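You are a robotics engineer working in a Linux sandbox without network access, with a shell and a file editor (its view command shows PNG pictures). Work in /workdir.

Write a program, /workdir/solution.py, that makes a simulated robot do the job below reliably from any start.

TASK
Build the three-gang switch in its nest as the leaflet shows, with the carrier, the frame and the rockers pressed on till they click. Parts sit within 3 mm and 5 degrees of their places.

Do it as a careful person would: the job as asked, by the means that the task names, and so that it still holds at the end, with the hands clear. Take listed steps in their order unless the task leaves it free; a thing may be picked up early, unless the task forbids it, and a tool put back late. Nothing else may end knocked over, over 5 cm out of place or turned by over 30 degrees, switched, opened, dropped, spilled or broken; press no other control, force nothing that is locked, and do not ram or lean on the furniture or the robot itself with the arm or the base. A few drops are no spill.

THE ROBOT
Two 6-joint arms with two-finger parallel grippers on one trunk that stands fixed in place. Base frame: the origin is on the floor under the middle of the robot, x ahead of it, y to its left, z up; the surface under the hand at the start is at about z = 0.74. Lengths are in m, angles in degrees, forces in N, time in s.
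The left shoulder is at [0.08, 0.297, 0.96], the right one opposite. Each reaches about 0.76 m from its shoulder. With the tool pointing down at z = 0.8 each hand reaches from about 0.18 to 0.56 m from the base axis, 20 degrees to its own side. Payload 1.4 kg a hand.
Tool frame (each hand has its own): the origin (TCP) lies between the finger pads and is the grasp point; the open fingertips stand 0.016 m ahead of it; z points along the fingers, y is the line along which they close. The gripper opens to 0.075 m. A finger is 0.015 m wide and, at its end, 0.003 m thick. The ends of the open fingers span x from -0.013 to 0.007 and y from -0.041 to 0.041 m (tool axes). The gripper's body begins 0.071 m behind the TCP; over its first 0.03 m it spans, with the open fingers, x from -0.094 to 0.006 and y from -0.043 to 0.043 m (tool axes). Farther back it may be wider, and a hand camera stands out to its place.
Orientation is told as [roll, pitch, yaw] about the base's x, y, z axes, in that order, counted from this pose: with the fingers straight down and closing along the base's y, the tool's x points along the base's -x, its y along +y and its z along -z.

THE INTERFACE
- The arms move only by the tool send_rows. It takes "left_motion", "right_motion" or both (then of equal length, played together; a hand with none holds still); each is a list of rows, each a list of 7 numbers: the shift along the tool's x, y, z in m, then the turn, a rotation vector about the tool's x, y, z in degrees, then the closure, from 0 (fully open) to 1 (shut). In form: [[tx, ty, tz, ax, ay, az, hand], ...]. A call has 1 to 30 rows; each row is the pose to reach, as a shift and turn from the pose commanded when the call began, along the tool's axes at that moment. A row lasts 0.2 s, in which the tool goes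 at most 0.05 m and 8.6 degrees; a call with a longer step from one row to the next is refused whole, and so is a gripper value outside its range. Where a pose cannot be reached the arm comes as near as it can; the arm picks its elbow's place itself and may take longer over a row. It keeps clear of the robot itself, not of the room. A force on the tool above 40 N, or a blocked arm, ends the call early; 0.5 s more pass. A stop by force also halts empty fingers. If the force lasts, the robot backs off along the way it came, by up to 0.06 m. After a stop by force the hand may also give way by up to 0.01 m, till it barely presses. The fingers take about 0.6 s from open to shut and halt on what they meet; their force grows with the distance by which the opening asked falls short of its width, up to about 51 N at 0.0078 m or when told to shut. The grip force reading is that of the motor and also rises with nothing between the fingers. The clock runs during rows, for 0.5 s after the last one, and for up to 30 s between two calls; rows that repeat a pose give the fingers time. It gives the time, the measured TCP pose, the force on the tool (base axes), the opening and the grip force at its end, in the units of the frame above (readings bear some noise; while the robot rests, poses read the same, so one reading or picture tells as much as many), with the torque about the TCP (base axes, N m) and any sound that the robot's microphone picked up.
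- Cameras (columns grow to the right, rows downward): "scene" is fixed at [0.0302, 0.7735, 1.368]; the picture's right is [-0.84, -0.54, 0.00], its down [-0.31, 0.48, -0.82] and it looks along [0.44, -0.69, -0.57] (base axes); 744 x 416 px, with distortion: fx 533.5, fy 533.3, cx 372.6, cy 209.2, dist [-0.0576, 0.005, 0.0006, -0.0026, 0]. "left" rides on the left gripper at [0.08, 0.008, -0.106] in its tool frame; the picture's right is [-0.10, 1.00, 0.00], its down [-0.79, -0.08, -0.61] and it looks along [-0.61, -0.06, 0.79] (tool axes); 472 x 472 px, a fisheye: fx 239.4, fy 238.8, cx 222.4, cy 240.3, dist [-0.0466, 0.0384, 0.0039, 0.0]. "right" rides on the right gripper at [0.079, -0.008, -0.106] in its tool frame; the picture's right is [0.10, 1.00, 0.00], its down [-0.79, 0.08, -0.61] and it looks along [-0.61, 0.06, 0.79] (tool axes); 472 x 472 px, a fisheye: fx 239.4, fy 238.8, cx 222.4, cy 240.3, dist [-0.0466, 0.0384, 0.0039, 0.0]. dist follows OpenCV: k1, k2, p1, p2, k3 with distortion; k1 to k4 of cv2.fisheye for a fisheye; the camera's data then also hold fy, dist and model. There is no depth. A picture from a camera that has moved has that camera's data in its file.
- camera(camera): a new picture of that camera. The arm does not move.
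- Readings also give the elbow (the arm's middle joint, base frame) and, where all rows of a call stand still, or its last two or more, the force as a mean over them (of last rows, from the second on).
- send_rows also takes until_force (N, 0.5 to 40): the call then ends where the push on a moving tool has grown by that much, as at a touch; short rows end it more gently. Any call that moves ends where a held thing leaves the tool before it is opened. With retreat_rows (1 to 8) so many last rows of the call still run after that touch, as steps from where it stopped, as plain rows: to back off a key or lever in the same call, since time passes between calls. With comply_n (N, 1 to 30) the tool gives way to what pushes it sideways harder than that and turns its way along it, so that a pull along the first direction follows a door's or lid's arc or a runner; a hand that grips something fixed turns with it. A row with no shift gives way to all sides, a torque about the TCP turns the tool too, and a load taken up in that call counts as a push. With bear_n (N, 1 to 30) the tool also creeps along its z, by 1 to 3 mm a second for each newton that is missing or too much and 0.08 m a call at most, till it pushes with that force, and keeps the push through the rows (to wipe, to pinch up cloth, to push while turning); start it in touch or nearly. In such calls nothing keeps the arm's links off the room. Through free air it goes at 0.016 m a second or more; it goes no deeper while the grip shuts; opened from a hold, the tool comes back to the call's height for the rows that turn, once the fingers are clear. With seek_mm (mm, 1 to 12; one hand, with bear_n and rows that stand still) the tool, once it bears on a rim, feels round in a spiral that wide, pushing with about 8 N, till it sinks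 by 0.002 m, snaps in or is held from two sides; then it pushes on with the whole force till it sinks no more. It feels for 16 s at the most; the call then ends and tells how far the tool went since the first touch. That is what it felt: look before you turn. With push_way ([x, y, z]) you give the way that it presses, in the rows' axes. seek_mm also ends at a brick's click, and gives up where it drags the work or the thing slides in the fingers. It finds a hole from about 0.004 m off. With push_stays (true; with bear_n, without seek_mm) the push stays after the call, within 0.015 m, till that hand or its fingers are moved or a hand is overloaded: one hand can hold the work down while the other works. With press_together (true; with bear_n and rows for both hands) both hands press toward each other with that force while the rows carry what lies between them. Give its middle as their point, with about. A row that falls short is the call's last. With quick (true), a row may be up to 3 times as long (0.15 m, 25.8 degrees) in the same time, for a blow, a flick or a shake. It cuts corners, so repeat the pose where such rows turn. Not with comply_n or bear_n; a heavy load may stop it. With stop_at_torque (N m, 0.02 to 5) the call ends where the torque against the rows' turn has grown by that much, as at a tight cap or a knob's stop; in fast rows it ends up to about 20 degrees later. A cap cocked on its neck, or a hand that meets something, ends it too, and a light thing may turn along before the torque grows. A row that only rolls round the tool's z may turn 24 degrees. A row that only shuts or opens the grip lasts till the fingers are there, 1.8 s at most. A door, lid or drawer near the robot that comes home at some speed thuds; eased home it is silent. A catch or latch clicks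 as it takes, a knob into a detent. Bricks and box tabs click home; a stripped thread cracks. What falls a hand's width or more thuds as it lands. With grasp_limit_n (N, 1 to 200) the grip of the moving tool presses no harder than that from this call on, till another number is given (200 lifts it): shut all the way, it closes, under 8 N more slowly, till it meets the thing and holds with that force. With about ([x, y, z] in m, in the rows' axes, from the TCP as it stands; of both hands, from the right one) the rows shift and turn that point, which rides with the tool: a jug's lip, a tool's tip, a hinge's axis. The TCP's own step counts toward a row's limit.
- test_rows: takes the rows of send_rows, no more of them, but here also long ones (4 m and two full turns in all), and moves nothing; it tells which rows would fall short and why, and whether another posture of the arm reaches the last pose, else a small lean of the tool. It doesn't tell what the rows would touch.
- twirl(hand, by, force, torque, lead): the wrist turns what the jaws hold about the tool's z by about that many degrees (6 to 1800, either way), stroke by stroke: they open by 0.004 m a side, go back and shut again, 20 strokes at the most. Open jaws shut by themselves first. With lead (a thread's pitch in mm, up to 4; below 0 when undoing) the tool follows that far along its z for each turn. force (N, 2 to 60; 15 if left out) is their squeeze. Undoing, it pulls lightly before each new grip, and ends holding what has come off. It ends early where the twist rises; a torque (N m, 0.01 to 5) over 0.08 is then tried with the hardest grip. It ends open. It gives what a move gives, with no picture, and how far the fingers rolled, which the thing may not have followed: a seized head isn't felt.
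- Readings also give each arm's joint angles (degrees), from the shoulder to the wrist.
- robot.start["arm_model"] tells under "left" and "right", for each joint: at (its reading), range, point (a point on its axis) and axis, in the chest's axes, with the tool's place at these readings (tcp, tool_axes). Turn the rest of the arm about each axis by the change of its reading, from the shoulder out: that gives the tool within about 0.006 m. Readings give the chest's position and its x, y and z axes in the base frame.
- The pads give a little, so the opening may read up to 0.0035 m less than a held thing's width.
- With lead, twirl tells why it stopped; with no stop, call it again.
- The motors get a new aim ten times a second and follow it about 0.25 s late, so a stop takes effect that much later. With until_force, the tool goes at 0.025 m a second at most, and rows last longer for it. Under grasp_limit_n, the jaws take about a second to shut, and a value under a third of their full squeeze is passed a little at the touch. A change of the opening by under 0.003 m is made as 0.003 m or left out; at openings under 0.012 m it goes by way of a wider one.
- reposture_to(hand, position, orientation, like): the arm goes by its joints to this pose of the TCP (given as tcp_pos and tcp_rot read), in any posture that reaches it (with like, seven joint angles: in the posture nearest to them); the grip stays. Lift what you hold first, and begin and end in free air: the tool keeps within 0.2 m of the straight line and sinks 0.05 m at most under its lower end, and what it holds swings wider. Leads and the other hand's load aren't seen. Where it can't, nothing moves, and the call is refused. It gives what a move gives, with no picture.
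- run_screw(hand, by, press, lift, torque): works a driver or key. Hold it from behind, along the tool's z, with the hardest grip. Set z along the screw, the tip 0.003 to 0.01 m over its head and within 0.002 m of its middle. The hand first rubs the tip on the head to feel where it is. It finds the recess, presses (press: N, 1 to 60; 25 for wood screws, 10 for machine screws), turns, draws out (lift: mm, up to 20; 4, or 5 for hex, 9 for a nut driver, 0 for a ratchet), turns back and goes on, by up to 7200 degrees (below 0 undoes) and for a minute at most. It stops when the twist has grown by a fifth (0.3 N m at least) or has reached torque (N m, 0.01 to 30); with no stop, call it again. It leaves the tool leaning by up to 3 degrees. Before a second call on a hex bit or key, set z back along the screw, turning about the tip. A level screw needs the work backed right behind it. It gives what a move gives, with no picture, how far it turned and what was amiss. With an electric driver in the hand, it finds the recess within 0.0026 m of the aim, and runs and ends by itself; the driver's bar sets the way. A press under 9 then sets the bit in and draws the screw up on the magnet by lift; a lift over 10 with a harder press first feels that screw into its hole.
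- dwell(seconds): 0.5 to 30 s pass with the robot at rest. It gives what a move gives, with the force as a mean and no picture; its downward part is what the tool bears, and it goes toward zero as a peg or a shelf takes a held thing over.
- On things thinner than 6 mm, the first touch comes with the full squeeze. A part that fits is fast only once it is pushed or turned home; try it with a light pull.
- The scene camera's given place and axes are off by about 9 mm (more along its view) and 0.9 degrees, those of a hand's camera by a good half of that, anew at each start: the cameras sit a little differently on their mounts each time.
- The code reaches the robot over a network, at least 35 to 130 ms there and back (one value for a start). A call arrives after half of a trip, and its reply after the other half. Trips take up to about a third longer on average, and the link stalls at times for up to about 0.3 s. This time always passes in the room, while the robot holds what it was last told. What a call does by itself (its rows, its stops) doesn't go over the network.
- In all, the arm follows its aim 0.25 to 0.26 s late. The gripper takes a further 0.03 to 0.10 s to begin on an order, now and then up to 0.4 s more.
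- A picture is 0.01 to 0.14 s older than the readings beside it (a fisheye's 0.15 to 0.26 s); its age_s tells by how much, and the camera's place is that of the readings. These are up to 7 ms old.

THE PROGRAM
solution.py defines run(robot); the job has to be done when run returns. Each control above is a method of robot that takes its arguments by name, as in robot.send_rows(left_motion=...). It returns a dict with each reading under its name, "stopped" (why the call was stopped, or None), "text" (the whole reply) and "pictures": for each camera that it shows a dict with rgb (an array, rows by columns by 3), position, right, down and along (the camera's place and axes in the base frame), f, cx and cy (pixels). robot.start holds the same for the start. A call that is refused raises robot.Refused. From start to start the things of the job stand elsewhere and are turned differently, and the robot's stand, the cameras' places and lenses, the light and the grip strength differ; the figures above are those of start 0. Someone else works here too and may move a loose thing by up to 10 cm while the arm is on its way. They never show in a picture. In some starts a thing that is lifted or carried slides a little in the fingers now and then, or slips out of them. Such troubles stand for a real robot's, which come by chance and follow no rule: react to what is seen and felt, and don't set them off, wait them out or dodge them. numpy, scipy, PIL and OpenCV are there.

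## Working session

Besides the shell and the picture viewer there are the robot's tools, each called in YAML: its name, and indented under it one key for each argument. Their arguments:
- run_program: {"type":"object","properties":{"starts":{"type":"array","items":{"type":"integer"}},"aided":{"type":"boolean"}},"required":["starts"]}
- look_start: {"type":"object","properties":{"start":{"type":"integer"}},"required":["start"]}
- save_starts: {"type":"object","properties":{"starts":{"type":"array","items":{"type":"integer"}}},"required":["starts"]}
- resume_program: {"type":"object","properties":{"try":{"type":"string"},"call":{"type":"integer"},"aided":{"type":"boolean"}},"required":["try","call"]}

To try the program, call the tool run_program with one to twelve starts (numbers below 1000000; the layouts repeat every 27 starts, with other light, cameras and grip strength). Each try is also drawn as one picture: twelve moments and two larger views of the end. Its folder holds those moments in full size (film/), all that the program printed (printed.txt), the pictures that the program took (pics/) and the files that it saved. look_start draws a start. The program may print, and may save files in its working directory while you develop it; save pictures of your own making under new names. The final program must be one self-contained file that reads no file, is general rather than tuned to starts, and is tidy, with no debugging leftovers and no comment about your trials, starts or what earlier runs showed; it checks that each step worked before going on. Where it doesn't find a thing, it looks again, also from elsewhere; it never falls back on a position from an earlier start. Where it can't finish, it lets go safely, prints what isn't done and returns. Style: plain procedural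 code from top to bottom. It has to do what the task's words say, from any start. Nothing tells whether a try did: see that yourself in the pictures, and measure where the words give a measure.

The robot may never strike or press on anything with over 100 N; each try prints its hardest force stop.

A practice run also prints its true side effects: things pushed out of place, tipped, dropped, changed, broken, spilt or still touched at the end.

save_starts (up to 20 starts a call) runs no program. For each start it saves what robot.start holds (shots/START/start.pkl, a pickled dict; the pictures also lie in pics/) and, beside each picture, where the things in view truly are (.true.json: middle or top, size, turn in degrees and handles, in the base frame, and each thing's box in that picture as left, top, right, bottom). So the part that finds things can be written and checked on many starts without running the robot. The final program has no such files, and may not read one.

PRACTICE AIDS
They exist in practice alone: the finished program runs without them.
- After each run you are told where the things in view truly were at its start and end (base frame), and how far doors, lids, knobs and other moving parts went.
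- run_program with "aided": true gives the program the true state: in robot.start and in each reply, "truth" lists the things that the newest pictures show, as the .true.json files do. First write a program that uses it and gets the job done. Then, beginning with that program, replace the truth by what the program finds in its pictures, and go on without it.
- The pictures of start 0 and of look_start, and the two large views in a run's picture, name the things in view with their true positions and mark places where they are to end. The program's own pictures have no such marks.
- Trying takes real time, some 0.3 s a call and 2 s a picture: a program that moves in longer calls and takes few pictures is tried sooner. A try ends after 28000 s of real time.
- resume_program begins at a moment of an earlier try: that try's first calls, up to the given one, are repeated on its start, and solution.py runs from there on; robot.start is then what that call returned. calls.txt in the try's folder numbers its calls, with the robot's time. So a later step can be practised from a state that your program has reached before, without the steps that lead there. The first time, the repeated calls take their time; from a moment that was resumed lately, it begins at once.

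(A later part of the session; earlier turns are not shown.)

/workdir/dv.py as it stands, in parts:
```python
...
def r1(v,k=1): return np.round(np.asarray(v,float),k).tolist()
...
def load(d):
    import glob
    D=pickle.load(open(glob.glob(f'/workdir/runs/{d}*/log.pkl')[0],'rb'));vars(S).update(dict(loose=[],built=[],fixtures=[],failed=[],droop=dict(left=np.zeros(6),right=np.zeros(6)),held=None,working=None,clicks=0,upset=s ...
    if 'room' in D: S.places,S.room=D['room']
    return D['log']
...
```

```bash
cd /workdir; ./ev.sh 047
```

```text
#### runs/047_start177
bar0 88/38 c.88 [9.5l sk28 t48>] p.80 w-1.2 s.69 laid@102/41 c.78 [3.3r t24] p.91 w-1.2 s.76 f1 =0.5
carrier0 314/109 c.83 [3.0l t24] p.77 w-1.0 s.80 f1 =1.3 snap20 =-0.1
toggle0 359/122 c.08 [NONE] SURVEY[] c.80^0.4 c.77 [2.9r t21] p.75 w-1.0 s.74 f1 =-0.1
FAILED 454/160 c.79^0.4 [NONE] c.77^0.4 [NONE] c.80^0.4 [NONE] c.79^0.4 [NONE] c.75^0.4 [NONE] c.77^0.4 [NONE] c.78^0.4 [NONE] c.79^0.4 [NONE] c.79^0.4 [NONE] c.80^0.4 [NONE] c.78^0.4 [NONE] c.80^0.4 [NONE] c.78^0.4 [NONE] c.79^0.4 [NONE]
#### runs/047_start186
lamp0 265/96 c.78 [8.3l t54>] p.74 w-1.1 s.68 laid@278/99 c.79 [4.6l t30] p.78 w-1.1 s.70 f1 =0.1
carrier0 309/109 c.93 [2.8l t21] p.91 w-0.9 s.87 f1 =1.1 snap20 =0.4
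toggle2 374/129 c.79 [3.4r t24] p.59 w-1.2 s.64 f2 =0.1
frame0 431/147 c.82 [6.5r t27] p.81 w-1.0 s.76 f4 =0.9 snap20 =0.2
rocker0 481/162 c.81 [7.1l t54>] p.81 w-0.8 s.56 laid@494/165 c.87 [2.9l t18] p.89 w-0.8 s.80 f1 =1.4 snap16 =0.2
rocker2 543/179 c.88 [4.7r t27] p.83 w-0.6 s.86 f1 =1.7 snap20 =0.4
rocker1 585/191 c.80 [5.3l sk8 t30] p.65 w-0.8 s.31 f4 laid@624/202 c.89 [4.9l t21] p.85 w-1.1 s.80 f1 =1.1 snap12 =0.0
#### runs/047_start188
bar0 88/38 c.83 [6.0l t45>] p.91 w-1.1 s.75 laid@103/41 c.79 [2.8r t18] p.92 w-1.1 s.73 f1 =-0.0
contact0 138/51 c.83 [5.5l t45>] p.74 w-1.1 s.66 laid@153/54 c.88 [2.5r t15] p.90 w-1.2 s.77 f1 =0.2
carrier0 348/114 c.93 [4.2l t33] p.92 w-0.8 s.86 f2 =4.7 snap20 =-0.0
frame0 472/151 c.83 [4.5r t9] p.84 w-1.0 s.83 f1 =-0.3 snap20 =-0.1
rocker0 512/163 c.88 c.86 [4.1l t30] p.86 w-1.2 s.82 f1 =1.7 snap16 =0.7
rocker2 556/176 c.93 [2.4r t12] p.90 w-0.8 s.86 f1 =1.1 snap20 =0.2
rocker1 598/188 c.91 [2.6r t15] p.87 w-0.8 s.82 f1 =1.4 snap12 =-0.0
#### runs/047_start189
contact1 169/62 c.92 [2.6l t18] p.90 w-1.2 s.76 f3 =0.3
terminal0 202/73 c.91 [3.7l t24] p.92 c.93 [5.2l t30] p.92 w-1.2 s.69 f1 =0.1
lamp0 297/100 c.73 [7.1l t45>] p.74 c.75 c.78 [7.7r t45] p.76 w-2.4 s.76 f1 =0.7
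carrier0 343/113 c.94 c.90 [2.3l t18] p.90 w-1.0 s.86 f1 =1.6 snap24 =0.1
toggle0 390/126 c.72 [6.2r t42] p.84 c.72 [7.8r t42] p.83 w-0.8 s.64 f1 =-0.2
frame0 482/153 c.80 c.80 [5.1l t15] p.80 w-1.0 s.77 f5 =0.6 snap20 =-0.6
rocker0 539/171 c.76 c.81 [7.9r sk15 t48>] p.78 w-0.1 s.56 laid@555/175 c.87 c.87 [2.7l t15] p.87 w-1.0 s.83 f1 =1.5 snap20 =-0.1
rocker2 610/191 c.83 c.86 [4.2r t30] p.84 w-0.8 s.75 f1 =1.8 snap24 =0.5
rocker1 658/204 c.90 c.90 [3.0l t18] p.88 w-0.8 s.84 f2 =1.2 snap20 =0.0
#### runs/047_start190
terminal0 187/70 c.84 [5.1l t36>] p.98 w-1.0 s.72 laid@201/73 c.82 [2.6l t12] p.88 w-1.0 s.60 f1 =0.1
carrier0 318/109 c.92 [2.5l t21] p.93 w-0.9 s.89 f1 =1.3 snap24 =0.1
frame0 439/146 c.83 [5.8r t21] p.84 w-0.9 s.79 f1 =0.9 snap24 =-0.7
rocker0 484/158 c.90 [5.1r t36] p.84 w-0.9 s.79 f1 =1.7 snap24 =-0.2
rocker2 527/170 c.92 c.89 [3.8l t27] p.92 w-0.9 s.84 f1 =1.5 snap20 =0.2
rocker1 577/183 c.92 c.86 [3.2l t18] p.87 w-0.9 s.76 f1 =1.5 snap12 =0.2
#### runs/047_start191
contact0 114/46 c.85 [5.5r t45>] p.70 w-1.2 s.33 laid@131/49 c.93 c.87 [2.4l t15] p.85 w-0.9 s.71 f1 =0.9
terminal0 221/77 c.81 c.91 [5.3r t36>] p.96 w-1.1 s.75 laid@239/81 c.80 c.77 [2.6l t12] p.94 w-1.1 s.66 f1 =-0.3
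terminal1 304/102 c.76 [3.2r t21] p.91 w-1.1 s.70 f3 =0.1
carrier0 362/120 c.90 [2.4l t18] p.91 w-1.1 s.88 f1 =1.4 snap20 =-0.2
toggle0 400/132 c.66 [4.2l t30] p.79 w-0.8 s.73 f14 laid@463/153 c.67^0.4 [5.8l t-12] p.82 w-1.1 s.87 f1 =-0.3
frame0 549/179 c.77 [5.8r t21] p.80 w-1.2 s.77 f1 =0.5 snap24 =-0.0
rocker0 593/191 c.78 [4.8r t33] p.82 w-1.1 s.76 f1 =1.7 snap20 =-0.0
rocker2 637/203 c.88 [3.4r t24] p.85 w-1.1 s.83 f1 =1.9 snap24 =0.4
rocker1 679/215 c.88 c.91 [2.9l t18] p0.31 c.00 [NONE] FOUND0.54@694/221 SURVEY[] c.91 c.89 [4.1r t30] p.86 w-1.1 s.80 f1 =1.2 =-0.3
#### runs/047_start193
contact0 113/46 c.79 [5.5l t42>] p.81 w-1.0 s.73 laid@125/49 c.92 [2.5l t15] p.82 w-1.0 s.70 f1 =0.6
terminal0 205/75 c.88 [6.2l t48>] p.89 w-1.0 s.71 laid@218/78 c.80 [2.7l t12] p.86 w-1.0 s.67 f1 =-0.0
carrier0 334/115 c.88 [2.7l t21] p.91 w-1.0 s.88 f2 =1.3 snap20 =-0.0
toggle1 429/144 c.74 c.77 [4.1l t27] p.77 w-0.8 s.63 f15 laid@492/167 c.79 c.70 [4.5r t33] p.80 w-1.1 s.67 f1 =0.3
frame0 533/179 c.79 c.81 [7.1l sk8 t27] p.84 w-1.2 s.77 f2 =0.8 snap24 =-0.3
rocker2 612/201 c.88 c.92 [3.8r t27] p.91 w-1.1 s.82 f1 =1.2 =0.5
rocker1 653/214 c.88 c.89 [3.5l t21] p.87 w-1.0 s.79 f1 =1.2 snap20 =0.1
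#### runs/047_start195
contact1 167/62 c.87 [2.3l t15] p.62 p.25 c.33 [NONE] FOUND0.63@180/68 SURVEY[] c.90 [3.7l t33] p.86 w-1.2 s.67 f2 =0.3
carrier0 345/126 c.85 [2.0l t15] p.91 w-1.1 s.87 f1 =1.0 snap20 =-0.3
frame0 478/164 c.84 [4.7l t6] p.81 w-1.2 s.75 f1 =1.1 snap16 =-0.3
rocker0 517/176 c.90 [2.3l t12] p.87 w-1.0 s.73 f1 =1.1 snap20 =-0.1
rocker2 556/188 c.88 [5.2r t27] p.85 w-0.7 s.83 f1 =2.0 snap16 =0.4
rocker1 598/200 c.90 c.87 [2.5l t12] p.88 w-0.9 s.79 f1 !heard: pop@619/205 =1.1 snap12 =-0.1
```

```bash
cd /workdir; sed -n 1,400p lib5.py
```

```text
from lib4 import *

# ---------------------------------------------------------------- the job


def search():
    """Look over the whole table again, each time from other places."""
    pics, S.searches = [], S.searches + 1
    for hand in HANDS:
        use(hand)
        pics += overview(hand, (0, 0.045, -0.045)[S.searches % 3] * SIDE[hand])
    survey(pics)
    note("SURVEY", [(kind, missing(kind, S.loose + S.fixtures)) for kind in COUNTS if missing(kind, S.loose + S.fixtures)])


def next_plan(kind, number):
    """A plan for a part of this kind that the hand which is to take it has just seen."""
    for part in [part for part in S.loose if part.kind == kind]:
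        hand = hand_for(part.pose[:3, 3])
        for _ in HANDS:
            if not still_there(hand, part):
                S.loose = without(S.loose, part)
                return NO_PLAN
            plan = plan_for(part, number)
            if np.isinf(plan.cost) or plan.hand == hand:
                break
            hand = plan.hand
        if np.isfinite(plan.cost):
            return plan
    return NO_PLAN


def set_aside(hand):
    """Lay the held part on a free place, or else where it came from."""
    part, grips = SimpleNamespace(kind=S.held.kind), grips_of(S.held.kind)
    grip = np.abs(grips.poses - inv(S.held.pose)).sum((1, 2)).argmin()
    cost, place = place_for(part, np.eye(4), [(hand, grip)])
    lay_down(hand, place if np.isfinite(cost) else S.held.taken_from)


def note_failure(plan):
    S.failed.append((plan.hand, plan.part.kind, grips_of(plan.part.kind).poses[plan.grip]))


def recover(kind, number):
    """Find a lost part on the table or on the nest, and bring it from there back to the mat."""
    part = astray(kind)
    if part.score < 0.8:
        search()
    if missing(kind, S.loose) and part.score > 0.55:
        plan = staging_plan(part, number, "off")
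        note("PLAN", kind, number, show_plan(plan))
        if np.isinf(plan.cost):
            return
        if take(plan):
            lay_down(plan.hand, plan.place)
        else:
            note_failure(plan)


def make_fast(kind, number, clicks):
    """Check a part that has left the hand on its seat, and press it home if it needs that. Returns whether it is home."""
    for force in (32, 44, 0) if "press" in FITS[kind] else (8, 0):
        height, views = height_over_seat(kind, number)
        note("RESULT", kind, number, "%.1f" % (height / MM), S.clicks - clicks)
        if "press" not in FITS[kind]:
            home = height < 2 * MM
        elif S.clicks > clicks:
            home = height < 0.9 * MM or np.isinf(height) or not force
        else:
            home = height < 0.6 * MM and not force
        if home:
            S.in_order = views
        if home or not force or np.isinf(height):
            return home
        press_home(kind, number, force)


def build_in(kind, number):
    """Bring a part of this kind onto its seat. Returns whether it sits there."""
    S.failed, S.detours = [], 0
    for _ in range(14):
        for _ in range(3):
            if missing(kind, S.loose):
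                recover(kind, number)
        plan, clicks = next_plan(kind, number), S.clicks
        note("PLAN", kind, number, show_plan(plan))
        if np.isinf(plan.cost):
            continue
        S.detours += plan.way != "seat"
        if plan.way == "drag":
            drag(plan)
        elif not take(plan):
            note_failure(plan)
        elif plan.way == "mat":
            lay_down(plan.hand, plan.place)
        else:
            checkpoint(f"held {kind}{number}")
            if put_on(plan.hand, plan.seat):
                let_go(plan.hand, S.nest @ plan.seat @ inv(S.held.pose))
            if holding(plan.hand):
                set_aside(plan.hand)
            elif make_fast(kind, number, clicks):
                return True
            note_failure(plan)
    return False


def press_again():
    """If a catch was heard to let go, press the parts that click till it has taken again."""
    catches = [(kind, number) for kind, number in S.built if "press" in FITS[kind]]
    for kind, number in reversed(catches):
        if S.clicks < len(catches) and (kind != "carrier" or len(catches) == 1):
            press_home(kind, number, 32)


def build():
    for kind in FITS:
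        for number in (0, 2, 1)[:COUNTS[kind]]:
            if (kind, number) not in S.built:
                if not build_in(kind, number):
                    return
                S.built.append((kind, number))
                press_again()
                checkpoint(f"done {kind}{number}")


def run(robot):
    start_up(robot)
    pics = get_ready()
    if pics:
        survey(pics, untouched=True)
        pics.clear()
        S.in_order = nest_views(HANDS[0])
        checkpoint("ready")
        build()
    for hand in HANDS:
        park(hand, OPEN)
    left = [f"{kind} {number + 1}" for kind in FITS for number in range(COUNTS[kind]) if (kind, number) not in S.built]
    print("Not built in: " + ", ".join(left) if left else "The switch is built.")
```

```bash
cd /workdir; grep -n "" runs/047_start177/notes.txt | sed -n '/done carrier/,$p' | grep -v ' offer ' | head -70 | cut -c1-220
```

```text
238:== done carrier0 call 355 t 853
239:359/122 rests [0.12, 0.1, 0.06, 0.1, 0.05, 0.0]
240:359/122 close toggle 0.08 [0.642, -0.382] up 1.0 [0.048, 0.029, -0.0]
241:359/122 PLAN toggle 0 NONE
242:361/123 nest 0.75
243:363/124 nest 0.73
267:393/138 SURVEY []
268:397/140 rests [0.28, 0.67, 0.84, 0.58, 0.55, 0.41]
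269:397/140 close toggle 0.80 [0.723, -0.342] up 0.4 [0.006, -0.0, -0.0]
270:399/141 close toggle 0.77 [0.508, -0.168] up 1.0 [0.004, 0.004, -0.0]
271:399/141 PLAN toggle 0 2.9 r sk0 way -90 tilt 21 tip [0.0, 0.0, 21.5] 
272:401/142 pre 0.75 [-4.1 2.7 -1.2|0.1 0.1 -2.2]
273:406/142 off [-0.5, -0.2, -0.2] jump [1.2, 0.6, 0.2] w -1.0
274:407/143 shut 0.74 [-0.7 -0.1 0.7|-0.0 0.1 0.0]
275:== held toggle0 call 408 t 973
276:410/144 held 0.69 0.56 0.59 [-0.9 0.0 1.4|-0.0 1.5 0.0] 
277:410/144 nest 0.72
278:413/145 nest 0.71
279:413/145 miss [-0.7 0.4 0.8|0.4 0.2 -0.2]
280:417/146 nest 0.76
281:419/147 nest 0.77
282:421/148 nest 0.75
283:421/148 after [0.9, 0.86, 0.86, 0.31, 0.35, 0.34, 0.24] warm 0.00 [0.2 -0.1 -0.1|0.0 0.2 -0.2]
284:421/148 RESULT toggle 0 -0.1 0
285:== done toggle0 call 421 t 1002
286:425/150 rests [0.28, 0.65, 0.82, 0.55, 0.54, 0.41]
287:425/150 close toggle 0.78 [0.729, -0.342] up 0.4 [-0.003, 0.0, -0.0]
288:427/151 close toggle 0.79 [0.324, -0.072] up 1.0 [-0.002, 0.003, -0.0]
289:427/151 PLAN toggle 2 2.5 r sk0 way 90 tilt 15 tip [0.0, 0.0, 20.0] 
290:430/152 pre 0.70 [1.1 0.6 -0.2|0.0 0.1 -1.5]
291:434/152 off [0.1, -0.0, 0.3] jump [0.0, 0.2, -0.0] w -0.9
292:435/153 shut 0.65 [-0.6 0.1 0.5|-0.0 0.0 0.0]
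293:== held toggle2 call 436 t 1044
294:439/154 held 0.57 0.61 0.70 [-0.4 -0.0 2.8|-0.0 -18.9 0.0] 
295:439/154 nest 0.78
296:442/155 nest 0.72
297:442/155 miss [0.2 0.6 1.5|0.4 0.2 -0.0]
298:446/156 nest 0.76
299:448/157 nest 0.80
300:450/158 nest 0.79
301:450/158 after [0.85, 0.83, 0.83, 0.33, 0.28, 0.34, 0.25] warm 0.00 [0.3 -0.0 0.1|0.4 0.4 -0.1]
302:450/158 RESULT toggle 2 0.1 0
303:== done toggle2 call 450 t 1076
304:454/160 rests [0.27, 0.67, 0.83, 0.56, 0.55, 0.42]
305:454/160 close toggle 0.79 [0.726, -0.342] up 0.4 [0.004, 0.0, 0.0]
306:454/160 PLAN toggle 1 NONE
307:458/162 rests [0.27, 0.64, 0.81, 0.56, 0.5, 0.41]
308:458/162 close toggle 0.77 [0.731, -0.341] up 0.4 [-0.002, -0.001, -0.0]
309:458/162 PLAN toggle 1 NONE
310:462/164 rests [0.27, 0.67, 0.84, 0.57, 0.57, 0.4]
311:462/164 close toggle 0.80 [0.729, -0.342] up 0.4 [0.004, -0.0, 0.0]
312:462/164 PLAN toggle 1 NONE
313:466/166 rests [0.28, 0.65, 0.83, 0.57, 0.55, 0.41]
314:466/166 close toggle 0.79 [0.733, -0.343] up 0.4 [-0.004, 0.001, -0.0]
315:466/166 PLAN toggle 1 NONE
316:470/168 rests [0.3, 0.66, 0.79, 0.59, 0.56, 0.4]
317:470/168 close toggle 0.75 [0.728, -0.342] up 0.4 [0.007, -0.001, 0.0]
318:470/168 PLAN toggle 1 NONE
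319:474/170 rests [0.29, 0.65, 0.81, 0.57, 0.5, 0.4]
320:474/170 close toggle 0.77 [0.735, -0.343] up 0.4 [-0.006, 0.0, -0.0]
321:474/170 PLAN toggle 1 NONE
322:478/172 rests [0.3, 0.66, 0.82, 0.58, 0.51, 0.41]
323:478/172 close toggle 0.78 [0.729, -0.342] up 0.4 [-0.0, -0.0, -0.0]
324:478/172 PLAN toggle 1 NONE
325:482/174 rests [0.28, 0.67, 0.83, 0.58, 0.56, 0.4]
326:482/174 close toggle 0.79 [0.729, -0.342] up 0.4 [0.005, -0.0, 0.0]
327:482/174 PLAN toggle 1 NONE
328:486/176 rests [0.28, 0.66, 0.83, 0.57, 0.5, 0.4]
329:486/176 close toggle 0.79 [0.734, -0.342] up 0.4 [-0.005, 0.0, -0.0]
330:486/176 PLAN toggle 1 NONE
```

```bash
cd /workdir; cat t42.py | head -40; python t42.py 047_start177 2>&1 | head -40
```

```text
"""truth events: things that moved or tipped while not held; final poses of hidden parts"""
from dv import *
from lib4 import *
from dims import NAME
import glob
K={v:k for k,v in NAME.items()}
for d in sorted(glob.glob('runs/'+sys.argv[1]+'*')):
    L=load(d[5:]);out=[];known={}
    for i,l in enumerate(L):
        for t in l['truth'] or []:
            key=t.get('id',None) or t['name'];c=np.array(t['centre'])
            known.setdefault(key,[])
            if c[2]<.76 and i>=20 and norm((c-S.nest[:3,3])[:2])>.05 and not any(norm(c-o)<.008 and abs(t['tilt']-ot)<20 for o,ot in known[key]) and i>36 and abs(t['foot_top_z'][0]-.74)<.002:
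                out.append('%d:%s%s%s'%(i,t['name'].split()[-1][:5],r1(c[:2],2),'^%d'%t['tilt'] if t['tilt']>5 else ''))
            if c[2]<.76: known[key].append((c,t['tilt']))
    laid=[i for i,l in enumerate(L) if any(n.startswith('laid') or n.startswith('dragged') for n in l.get('notes',[]))]
    out=[o for o in out if '^' in o or not any(-1<=int(o.split(':')[0])-k<=1 for k in laid)]
    print(d[9:],' '.join(out).replace(', ',' '))
start177 139:tape[0.91 -0.34]
```

```bash
cd /workdir; cat lib3.py
```

```text
from lib2 import *

# ---------------------------------------------------------------- where the parts go
# seats: in the nest's frame. depth: how far a part sinks once it meets its rim. lead: the outline that meets
# the rim, and its height on the part. press: for a part that clicks, the fingers' opening to press it. All in mm.

FITS = {
    "bar": dict(seats=[(0, 17.95, -10)], depth=9.5, lead=(72, 9, 0.5)),
    "contact": dict(seats=[(x, 0.4, -10) for x in GANGS], depth=9.5, lead=(12, 20.4, 0.5)),
    "terminal": dict(seats=[(x, -17.35, -10) for x in GANGS], depth=9.5, lead=(14, 10, 0.5)),
    "lamp": dict(seats=[(44.45, 0.25, -10)], depth=9.5, lead=(8, 14, 0.5)),
    "carrier": dict(seats=[(0, 0, -4)], depth=4, lead=(104.6, 52.6, 0), press=35),
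    "toggle": dict(seats=[(x, 0, -4) for x in GANGS], depth=5.8, lead=(19, 15, 12)),
    "frame": dict(seats=[(0, 0, 10.2)], depth=3.8, lead=(109.5, 57.5, 0), press=56),
    "rocker": dict(seats=[(x, 0, 15.8) for x in GANGS], depth=6.2, lead=(24.4, 20.4, 0), press=14),
}
# Where a part may be gripped: a box of it, and the axes along which the fingers may close on that.
HOLDS = {
    "bar": [((0, 0, 1.6, 18, 12, 9), "yz"), ((0, 0, 1.6, 18, 72, 9), "x")] + [((x, 0, 1.6, 18, 12, 9), "y") for x in (-30, 30)],
    "contact": [((0, 0, 2, 18, 12, 13), "xy")],
    "terminal": [((0, 0, 1.5, 18, 14, 10), "xy")],
    "lamp": [((0, 0, 0.5, 16.5, 8, 14), "xy")],
    "carrier": [((0, 0, 0, 18, 109, 57), "y")],
    "toggle": [((0, 0, 17.4, 26, 24, 20), "xy")],
    "frame": [((0, 0, 3.4, 9, 118, 71.7), "y")] + [((0, y, 3.4, 9, 91, 12.95), "y") for y in (-29.375, 29.375)]
    + [((x, 0, 3.4, 9, 13.5, 45.8), "x") for x in (-52.25, 52.25)],
    "rocker": [((0, 0, 6, 12, 28.7, 44), "x"), ((0, 0, 0, 12, 29, 44), "y")],
}
# Openings into which the fingertips may hook.
HOOKS = {"carrier": [(x, 0, 12) for x in (-PITCH, PITCH)], "frame": [(x, y, 3.5) for x in (-33, 33) for y in (-10, 10)]}
LARGE = ("carrier", "frame")
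UNFIT = {("contact", "y"): 4, ("bar", "x"): 2, ("bar", "z"): np.inf}
TIP, LOWER_TIP = np.array([0, 0, 0.016]), np.array([0.007, 0, 0.016])


def seat_of(kind, number):
    return shift(*np.array(FITS[kind]["seats"][number]) * MM)


# ---------------------------------------------------------------- room for the hand

@functools.cache
def hand_points():
    """Points all over the shut hand, how they move as it opens, and the room that each should keep."""
    z, share, outside, side = np.meshgrid(np.r_[16:-4:-2.5, -4:-63:-6], np.linspace(0, 1, 5), (0, 1), (-1, 1))
    back, thick = np.interp(-z, [-16, 6, 51], [-8, -26, -97]), np.interp(-z, [-16, 6, 45], [3, 6.5, 22])
    fingers = np.stack([7 + share * (back - 7), side * outside * (thick + share * (3 - thick)), z], -1).reshape(-1, 3)
    body = list(itertools.product((-97, -45, 7), (-43, 0, 43), (-60, -100)))
    points = np.vstack([fingers * MM, np.array(body) * MM, CAMERA_BOX])
    ways = np.zeros_like(points)
    ways[:side.size, 1] = side.ravel() / 2
    return points, ways, np.clip(0.06 * (TIP[2] - points[:, 2]) - 0.5 * MM, 0, 2.5 * MM)


def clearance(poses, gaps, things):
    """For each tool pose, the least distance of the hand from the things, each a pose and its boxes."""
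    points, ways, keep = hand_points()
    points = (points + ways * np.reshape(gaps, (-1, 1, 1))) @ poses[:, :3, :3].swapaxes(1, 2) + poses[:, None, :3, 3]
    distance = np.full(points.shape[:2], 0.02)
    low = np.nonzero(points[..., 2] < TABLE + 0.07)
    for T, boxes in things:
        local = apply(inv(T), points[low])
        near = ((local > boxes.min((0, 1)) - 0.01) & (local < boxes.max((0, 1)) + 0.01)).all(1)
        at, local = (low[0][near], low[1][near]), local[near, None]
        distance[at] = np.minimum(distance[at], np.maximum(boxes[:, 0] - local, local - boxes[:, 1]).max(2).min(1))
    return (distance - keep).min(1)


def headroom(poses, gaps):
    """For each tool pose, the height of the hand's lowest point above the table."""
    points = np.vstack([np.array([(7, 3, 16), (-8, 3, 16), (-99, 24, -49)]) * MM, CAMERA_BOX])
    points[:, 1] = np.abs(points[:, 1])
    up = poses[..., 2, :3] * [1, 0, 1] - np.abs(poses[..., 2, :3]) * [0, 1, 0]
    return (up @ points.T).min(-1) + up[..., 1] * gaps / 2 + poses[..., 2, 3] - TABLE


def assembly(nest):
    return [(nest, NEST_BOXES)] + [(nest @ seat_of(kind, number), HULLS[kind]) for kind, number in S.built]


def without(parts, part):
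    return [other for other in parts if other is not part]


def obstacles(part=None):
    return assembly(S.nest) + [(other.pose, HULLS[other.kind]) for other in without(S.loose + S.fixtures, part)]


def strain(hand, poses):
    """How awkward the tool poses are for the arm; endless where it does not reach."""
    q, spare = inverse(hand, poses)
    margin = np.degrees(np.minimum(q - JOINT_LOW, JOINT_HIGH - q)).min(-1)
    room = body_room(poses)
    cost = 4 * MM / np.maximum(spare - 3 * MM, MM) + 3 / (np.abs(margin) + 2) + 4 * np.maximum(0, 1 - room / 0.018)
    return np.where((spare > 5 * MM) & (margin > 0) & (room > -5 * MM), cost, np.inf)


def tilt_of(poses):
    return np.degrees(np.arctan2(-poses[..., 2, 0], -poses[..., 2, 2]))


# ---------------------------------------------------------------- grips

@functools.cache
def grips_of(kind):
    """Tool poses in the part's frame, the widths that they grip, how poor a hold each gives, and how unfit for seating it is."""
    tools = np.array([aimed((0, 0, 0), 0, pitch) @ shift(*-TIP) for pitch in range(-177, 180, 3)])
    found = []
    for box, axes in HOLDS[kind]:
        low, high = spans([box])[0]
        for axis, flip in itertools.product(axes, FLIPS):
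            face = shift(*(low + high) / 2) @ {"x": turn("z", 90), "y": np.eye(4), "z": turn("x", 90)}[axis] @ flip
            long, wide, tall = np.abs(face[:3, :3].T @ (high - low))
            spots = np.mgrid[(MM - long) / 2:long / 2:MM, 0:1, (MM - tall) / 2:tall / 2:MM].reshape(3, -1).T
            along = np.linspace(-1, 1, 7 + 2 * int(long / 0.025)) * (long / 2 + 2 * MM)
            for u, v in itertools.product(along, np.arange(tall / 2 - 1.5 * MM, -tall / 2 - 4 * MM, -1.5 * MM)):
                x, _, behind = np.moveaxis((spots - (u, 0, v)) @ tools[:, :3, :3] * [1, 1, -1], -1, 0)
                touched = (behind > 0) & (behind < 0.025) & (x < 7 * MM) & (x > -7 * MM - 0.8 * behind)
                area = touched.sum(1) + 1e-9
                deep, middle = (touched * behind).sum(1) / area, apply(face, touched @ spots / area[:, None])
                cost = (45 / np.minimum(area, 110) + 2.5 * MM / np.clip(deep, MM, 4 * MM) + deep / 0.02
                        + norm(middle[:, :2], axis=1) / 0.03 + 4 * (wide > OPEN - 0.01))
                unfit = UNFIT.get((kind, axis), 0) + (middle[:, :2] @ face[:2, 0] / 0.01) ** 2
                good = (area > 22) & (deep > 1.5 * MM)
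                found.append((face @ shift(u, 0, v) @ tools[good], np.full(good.sum(), wide), cost[good], unfit[good]))
    poses, widths, costs, unfit = (np.concatenate(column) for column in zip(*found))
    return SimpleNamespace(poses=poses, widths=widths, costs=costs, unfit=unfit)


def tightness(room):
    return np.where(room > 0.5 * MM, (1.5 * MM / np.maximum(room, 0.5 * MM)) ** 2, np.inf)


def cheapest(costs, extra):
    """The least cost, with what extra adds to it for some indices, and its index."""
    order, best = np.argsort(costs), (np.inf, None)
    for first in range(0, min(np.isfinite(costs).sum(), 6000), 150):
        batch = order[first:first + 150]
        if costs[batch[0]] + 0.1 > best[0]:
            break
        totals = costs[batch] + extra(batch)
        best = min(best, (totals.min(), batch[totals.argmin()]), key=lambda found: found[0])
    return best


def opening(widths, skew=0):
    return np.minimum(widths + 0.011 + 0.03 * abs(np.sin(np.radians(skew))), OPEN)


def lying_costs(kind, T):
    """For each grip, how near the hand comes to the table with the part at T."""
    grips = grips_of(kind)
    return tightness(headroom(T @ grips.poses, opening(grips.widths)))


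def skewed(part, skew):
    """The part's pose once fingers that close askew have turned it."""
    centre = centre_of(part.kind, part.pose)
    return shift(*centre) @ turn("z", skew) @ shift(*-centre) @ part.pose


def taking(hand, part, skew=0):
    """The costs of all grips on a loose part: those quickly known, and a function for the rest."""
    grips, T = grips_of(part.kind), skewed(part, skew)
    tools, things = T @ grips.poses, obstacles(part) + [(part.pose, HULLS[part.kind])]

    def extra(some):
        gaps = opening(grips.widths[some], skew)
        room = np.minimum(clearance(tools[some], gaps, things), clearance(shift(z=0.012) @ tools[some], gaps, things))
        shut, low = (clearance(shift(z=z) @ tools[some], grips.widths[some] + 0.004, [(T, HULLS[part.kind])]) for z in (0, -5 * MM))
        return tightness(room) + np.where(shut > 0, np.maximum(0, -low / MM), np.inf)

    steep = np.maximum(0, np.abs(tilt_of(tools) - 10) - 25) / 25
    stretched = np.maximum(0, 10 * MM - inverse(hand, tools)[1]) / (2 * MM)
    straddles = norm((tools[:, :3, 3] + tools[:, :3, 2] * 0.012 - centre_of(part.kind, T))[:, :2], axis=1) * abs(skew) < 0.25
    level = np.where((np.abs(tools[:, 2, 1]) < 0.5) & straddles & (grips.widths < OPEN - 0.01 * bool(skew)), 0, np.inf)
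    failed = sum(1.5 * ((grips.poses[:, :3, :3] * plan_grip[:3, :3]).sum((1, 2)) > 2.93)
                 for plan_hand, kind, plan_grip in S.failed if (plan_hand, kind) == (hand, part.kind))
    awkward = strain(hand, tools) + steep + stretched + abs(skew) / 10
    return grips.costs + lying_costs(part.kind, T) + awkward + level + failed, extra


def seating(hand, kind, seat):
    """The same for putting the part on its seat."""
    grips = grips_of(kind)
    tools = seat @ shift(z=0.35 * FITS[kind]["depth"] * MM) @ grips.poses
    things = obstacles()
    costs = 2 * strain(hand, tools) + ((tilt_of(tools) - 12) / 17) ** 2 + tightness(headroom(tools, grips.widths))
    return costs + grips.unfit, lambda some: tightness(np.minimum(clearance(tools[some], grips.widths[some] - 0.002, things),
                                                                  clearance(tools[some], grips.widths[some] + 0.005, things)))


# ---------------------------------------------------------------- plans
# A plan names a part, a hand and its way: to the "seat", to a place on the "mat", there "off" the nest, or a "drag" nearer.

NO_PLAN = SimpleNamespace(cost=np.inf)
SKEWS = (0, 8, -8, 15, -15, 21, -21, 28, -28, 36, -36)


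def better(*plans):
    return min(plans, key=lambda plan: plan.cost)


def direct_plan(part, number):
    """The best way to put the part on its seat with one grip."""
    best = NO_PLAN
    for skew, hand in itertools.product(SKEWS, HANDS):
        if best.cost < 3 + abs(skew) / 10:
            break
        first, first_extra = taking(hand, part, skew)
        for flip in FLIPS if first.min() < best.cost else ():
            seat = seat_of(part.kind, number) @ flip
            then, then_extra = seating(hand, part.kind, S.nest @ seat)
            cost, grip = cheapest(np.where(first + then < best.cost, first + then, np.inf),
                                  lambda some: first_extra(some) + then_extra(some))
            best = better(best, SimpleNamespace(cost=cost, part=part, hand=hand, grip=grip, skew=skew, seat=seat, way="seat"))
    return best


def last_grips(kind, number, rest):
    """For each hand, the best grip for the seat among those that the part allows when it lies like this."""
    found, grips = [], grips_of(kind)
    level = np.where(np.abs((rest @ grips.poses)[:, 2, 1]) < 0.5, 0, np.inf)
    for hand in HANDS:
        options = []
        for flip in FLIPS:
            costs, extra = seating(hand, kind, S.nest @ seat_of(kind, number) @ flip)
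            options.append(cheapest(costs + grips.costs + level + lying_costs(kind, shift(z=TABLE) @ rest), extra))
        found.append((*min(options, key=lambda option: option[0]), hand))
    return [option for option in found if np.isfinite(option[0])]


def free_places(part, rest):
    """Poses on free mat, and what each costs for its lack of room and its distance from the nest."""
    spots, room = S.places[::10, ::10].reshape(-1, 3) * [1, 1, 0] + [0, 0, TABLE], S.room[::10, ::10].ravel()
    for T, boxes in obstacles(part):
        local = apply(inv(T), spots + [0, 0, 0.01])[:, None]
        room = np.minimum(room, norm(np.maximum(0, np.maximum(boxes[:, 0] - local, local - boxes[:, 1])), axis=2).min(1))
    room = room - norm(size_of(part.kind)) / 2
    good = (room > 0.015) & (spots[:, 0] > 0.3) & (spots[:, 0] < 0.6) & (np.abs(spots[:, 1]) < 0.48)
    centred = shift(*-centre_of(part.kind, rest)[:2]) @ rest
    places = np.tile([turn("z", yaw) @ centred for yaw in range(0, 360, 15)], (good.sum(), 1, 1))
    places[:, :3, 3] += np.repeat(spots[good], 24, axis=0)
    return places, np.repeat(0.02 / np.minimum(room, 0.05)[good] + norm(spots - S.nest[:3, 3], axis=1)[good], 24)


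def place_for(part, rest, users):
    """The cheapest free place at which all these hands and grips can be used: its cost and pose."""
    places, costs = free_places(part, rest)
    grips, things = grips_of(part.kind), obstacles(part)
    for hand, grip in users:
        costs = costs + strain(hand, places @ grips.poses[grip]) + 0.004 / np.maximum(inverse(hand, places @ grips.poses[grip])[1], MM)
    cost, index = cheapest(costs, lambda some: sum(
        tightness(clearance(places[some] @ grips.poses[grip], opening(grips.widths[grip]), things) / 4) for _, grip in users))
    return cost, None if index is None else places[index]


def staging_plan(part, number, way="mat"):
    """The best way to lay the part down so that a good grip for its seat becomes possible."""
    best, kind, now = NO_PLAN, part.kind, rest_of(part)
    choices = []
    for index, rest in enumerate(rests_of(kind)):
        if rest[2, 2] > now[2, 2] + 0.1 or rest is now:
            wobbly = 9 * (kind == "toggle" and index == 0) + 3 * (rest is not now)
            lasts = last_grips(kind, number, rest) or [(15 - 5 * rest[2, 2], None, None)] * (rest is not now or way == "off")
            choices += [(cost + wobbly, rest @ flip, grip, hand) for cost, grip, hand in lasts for flip in FLIPS[:1 + (index > 0)]]
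    for skew, hand in itertools.product(SKEWS, HANDS):
        first, first_extra = taking(hand, part, skew)
        for last_cost, rest, last_grip, last_hand in choices:
            level = np.where(np.abs((rest @ grips_of(kind).poses)[:, 2, 1]) < 0.5, 0, np.inf)
            costs = first + level + lying_costs(kind, shift(z=TABLE) @ rest) / 2 + last_cost
            cost, grip = cheapest(np.where(costs + 1.3 < best.cost, costs, np.inf), first_extra)
            if cost + 1.3 < best.cost:
                users = [(hand, grip)] + [(last_hand, last_grip)] * (last_hand is not None)
                more, place = place_for(part, rest, users)
                best = better(best, SimpleNamespace(cost=cost + more, part=part, hand=hand, grip=grip, skew=skew, place=place, way=way))
    return best


def dragged(T, hook, pull):
    """The poses through which a flat part slides when a point of it is pulled along."""
    poses = [T]
    for _ in range(7):
        at = apply(poses[-1], hook)
        lever = (at - poses[-1][:3, 3])[:2]
        spin = (lever[0] * pull[1] - lever[1] * pull[0]) / 7 / (0.04 ** 2 + lever @ lever)
        poses.append(shift(*at + pull / 7) @ turn("z", np.degrees(spin)) @ shift(*-at) @ poses[-1])
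    return poses


def drag_plan(part, number):
    """The best way to pull a far part nearer with the fingertips in one of its openings."""
    best, things, hand = NO_PLAN, obstacles(part), min(HANDS, key=lambda hand: norm(part.pose[:3, 3] - arm_base(hand)))
    rim = MODELS[part.kind].points[::5]
    for hook, veer in itertools.product(np.array(HOOKS.get(part.kind, ())) * MM, range(-60, 61, 15)):
        out = apply(part.pose, hook) - arm_base(hand)
        heading = np.degrees(np.arctan2(out[1], out[0]))
        tools = np.array([aimed(apply(part.pose, hook), heading, tilt) @ shift(*-LOWER_TIP) for tilt in range(20, 58, 3)])
        costs = strain(hand, tools) + tightness(headroom(tools, 0)) + tightness(clearance(tools, 0, things)) + tilt_of(tools) / 50
        pull = apply(turn("z", heading + veer), [-0.075, 0, 0])
        path = dragged(part.pose, hook, pull)
        swept = np.vstack([apply(T, rim) for T in path[1:]])
        cost = costs.min() + abs(veer) / 120 + sum(0.7 * inside(apply(inv(T), swept), boxes, margin).any()
                                                       for T, boxes in things for margin in (0, 0.004, 0.01))
        if norm(out[:2]) > 0.52 and part.pose[2, 2] > 0.998:
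            best = better(best, SimpleNamespace(cost=cost, part=part, hand=hand, tool=inv(part.pose) @ tools[costs.argmin()],
                                                pull=pull, place=path[-1], way="drag"))
    if np.isfinite(best.cost):
        now, part.pose = part.pose, best.place
        best.cost, part.pose = best.cost + min(direct_plan(part, number).cost, 8), now
    return best


def plan_for(part, number):
    direct = direct_plan(part, number)
    if direct.cost < 6:
        return direct
    detour = better(drag_plan(part, number), staging_plan(part, number))
    return detour if detour.cost + 2.5 * S.detours < direct.cost else direct
```

```bash
cd /workdir; cat > t51.py <<'E'
from dv import *
from lib4 import *
L=load(sys.argv[1]);last=None
for i,l in enumerate(L):
    for t in l['truth'] or []:
        c=np.array(t['centre'])
        if sys.argv[2] in t['name'] and norm(c[:2]-np.array(eval(sys.argv[3])))<.13:
            s=(r1(c,3),round(t['tilt']),round(t.get('yaw',t.get('turn',0))))
            if s!=last: print(i,l.get('call'),t['name'],s)
            last=s
print(t)
E
python t51.py 047_start177 "plunger" "(0.7,-0.36)"; cat dv.py
```

```text
0 5 plunger toggle ([0.655, -0.375, 0.753], 0, 154)
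121 357 plunger toggle ([0.738, -0.333, 0.747], 66, 13)
{'name': 'bench bin', 'centre': [0.928, -0.52, 0.77], 'size': [0.16, 0.12, 0.06], 'yaw': -88.0, 'tilt': 0, 'foot_top_z': [0.74, 0.8]}
"""development harness: call counting, picture log, notes, checkpoints"""
import builtins,pickle,sys,copy,numpy as np
import lib0
from lib0 import S,untwist
TRUTH=[None];LOG=[];CHECK={};N=[0];QUIET=[False];NOTES=[]
def r1(v,k=1): return np.round(np.asarray(v,float),k).tolist()
def tw(T):
    v=untwist(T);return '[%.1f %.1f %.1f|%.1f %.1f %.1f]'%(*(v[3:]*1000),*np.degrees(v[:3]))
def note(*a,**k):
    s=' '.join(str(x) for x in a)
    if LOG: LOG[-1].update(k);LOG[-1].setdefault('notes',[]).append(s)
    if s:
        NOTES.append('%d/%d %s'%(N[0],len(LOG)-1,s))
        if not QUIET[0]: print(' ',len(LOG)-1,s)
def sound(): return ' '.join(l for l in S.reply['text'].split('\n') if 'sound' in l.lower() or 'hear' in l.lower() or 'click' in l.lower())+(' STOP '+str(S.reply['stopped']) if S.reply['stopped'] else '')
def force_of(h): return r1(S.reply[h+'_ft_force'],0)
def show_plan(p):
    import lib3 as L
    if not np.isfinite(p.cost): return 'NONE'
    if p.way=='drag': return '%.1f %s DRAG tilt %.0f pull %s -> %s %.0f'%(p.cost,p.hand[0],L.tilt_of(p.tool),r1(p.pull[:2],3),r1(p.place[:2,3],3),L.yaw_of(p.place))
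    G=L.grips_of(p.part.kind).poses[p.grip]
    return '%.1f %s sk%d way %.0f tilt %.0f tip %s %s'%(p.cost,p.hand[0],p.skew,L.yaw_of(G@L.pose(L.DOWN)),L.tilt_of(G),r1(L.apply(G,L.TIP)*1000),'' if p.way=='seat' else '-> %s %.0f up %.1f'%(r1(p.place[:2,3],2),L.yaw_of(p.place),p.place[2,2]))
for f in(note,tw,r1,sound,force_of,show_plan): setattr(builtins,f.__name__,f)
class Counted:
    def __init__(s,robot): s.r=robot;s.start=robot.start;s.Refused=robot.Refused
    def __getattr__(s,name):
        def call(**k):
            out=getattr(s.r,name)(**k);N[0]+=1
            if name=='camera': TRUTH[0]=out.get('truth')
            if name=='send_rows':
                x=[l for l in out['text'].split('\n') if any(w in l.lower() for w in('sound','hear','click','short','reach','stopped','left the','slip'))]
                if x: note('REPLY',' '.join(x)[:260])
                if out['stopped']:
                    h=[a for a in k if a.endswith('_motion')][0][:-7];T=lib0.reading(h,out)
                    note('AT',r1(T[:3,3],3),'force',out[h+'_ft_force'],'spare %.1f'%(lib0.inverse(h,T)[1]*1000),'rows',len(k[h+'_motion']),sys._getframe(2).f_code.co_name)
            return out
        return call
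_prepare=lib0.prepare
def logged(pic,hand,gap):
    p=_prepare(pic,hand,gap);f=sys._getframe(2)
    LOG.append(dict({a:b for a,b in p.items() if a not in('dx','dy')},truth=TRUTH[0],tag=f.f_code.co_name,built=list(S.built),call=N[0]));return p
def state():
    d={k:v for k,v in vars(S).items() if k not in('robot','survey','places','room')}
    d['in_order']=[{a:b for a,b in p.items() if a not in('dx','dy','balanced','covered')} for p in d.get('in_order',[])]
    d['reply']={k:v for k,v in S.reply.items() if k!='pictures'};return copy.deepcopy(d)
def checkpoint(name):
    CHECK[name]=(N[0],state());NOTES.append('== %s call %d t %.0f'%(name,N[0],S.reply['time_s']))
    if not QUIET[0]: print(NOTES[-1])
builtins.checkpoint=checkpoint
RESTS=[]
def begin(robot):
    lib0.prepare=logged;return Counted(robot)
def resume(robot,d,name=None):
    D=pickle.load(open(f'/workdir/runs/{d}/log.pkl','rb'));S.robot=begin(robot)
    if name is None:
        vars(S).update(dict(loose=[],built=[],fixtures=[],failed=[],droop=dict(left=np.zeros(6),right=np.zeros(6)),held=None,working=None,clicks=0,upset=set(),rests=dict(left=30,right=30)),**D['state']);S.reply=D.get('reply') or D['start'];N[0]=70
    else: N[0],st=D['check'][name];vars(S).update({'detours':0,'searches':0,**st})
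    if 'room' in D: S.places,S.room=D['room']
def dump():
    pickle.dump(dict(log=LOG,rests=RESTS,state=state(),check=CHECK,room=(getattr(S,'places',None),getattr(S,'room',None))),open('log.pkl','wb'));open('notes.txt','w').write('\n'.join(NOTES)+'\n')
def load(d):
    import glob
    D=pickle.load(open(glob.glob(f'/workdir/runs/{d}*/log.pkl')[0],'rb'));vars(S).update(dict(loose=[],built=[],fixtures=[],failed=[],droop=dict(left=np.zeros(6),right=np.zeros(6)),held=None,working=None,clicks=0,upset=set(),rests=dict(left=30,right=30)),**D['state']);load.D=D;S.detours=0
    if 'room' in D: S.places,S.room=D['room']
    return D['log']
def prep(l): return dict(_prepare(l,l['hand'],l['gap']))
def bgr(p): return np.ascontiguousarray(p['rgb'][...,::-1])
```

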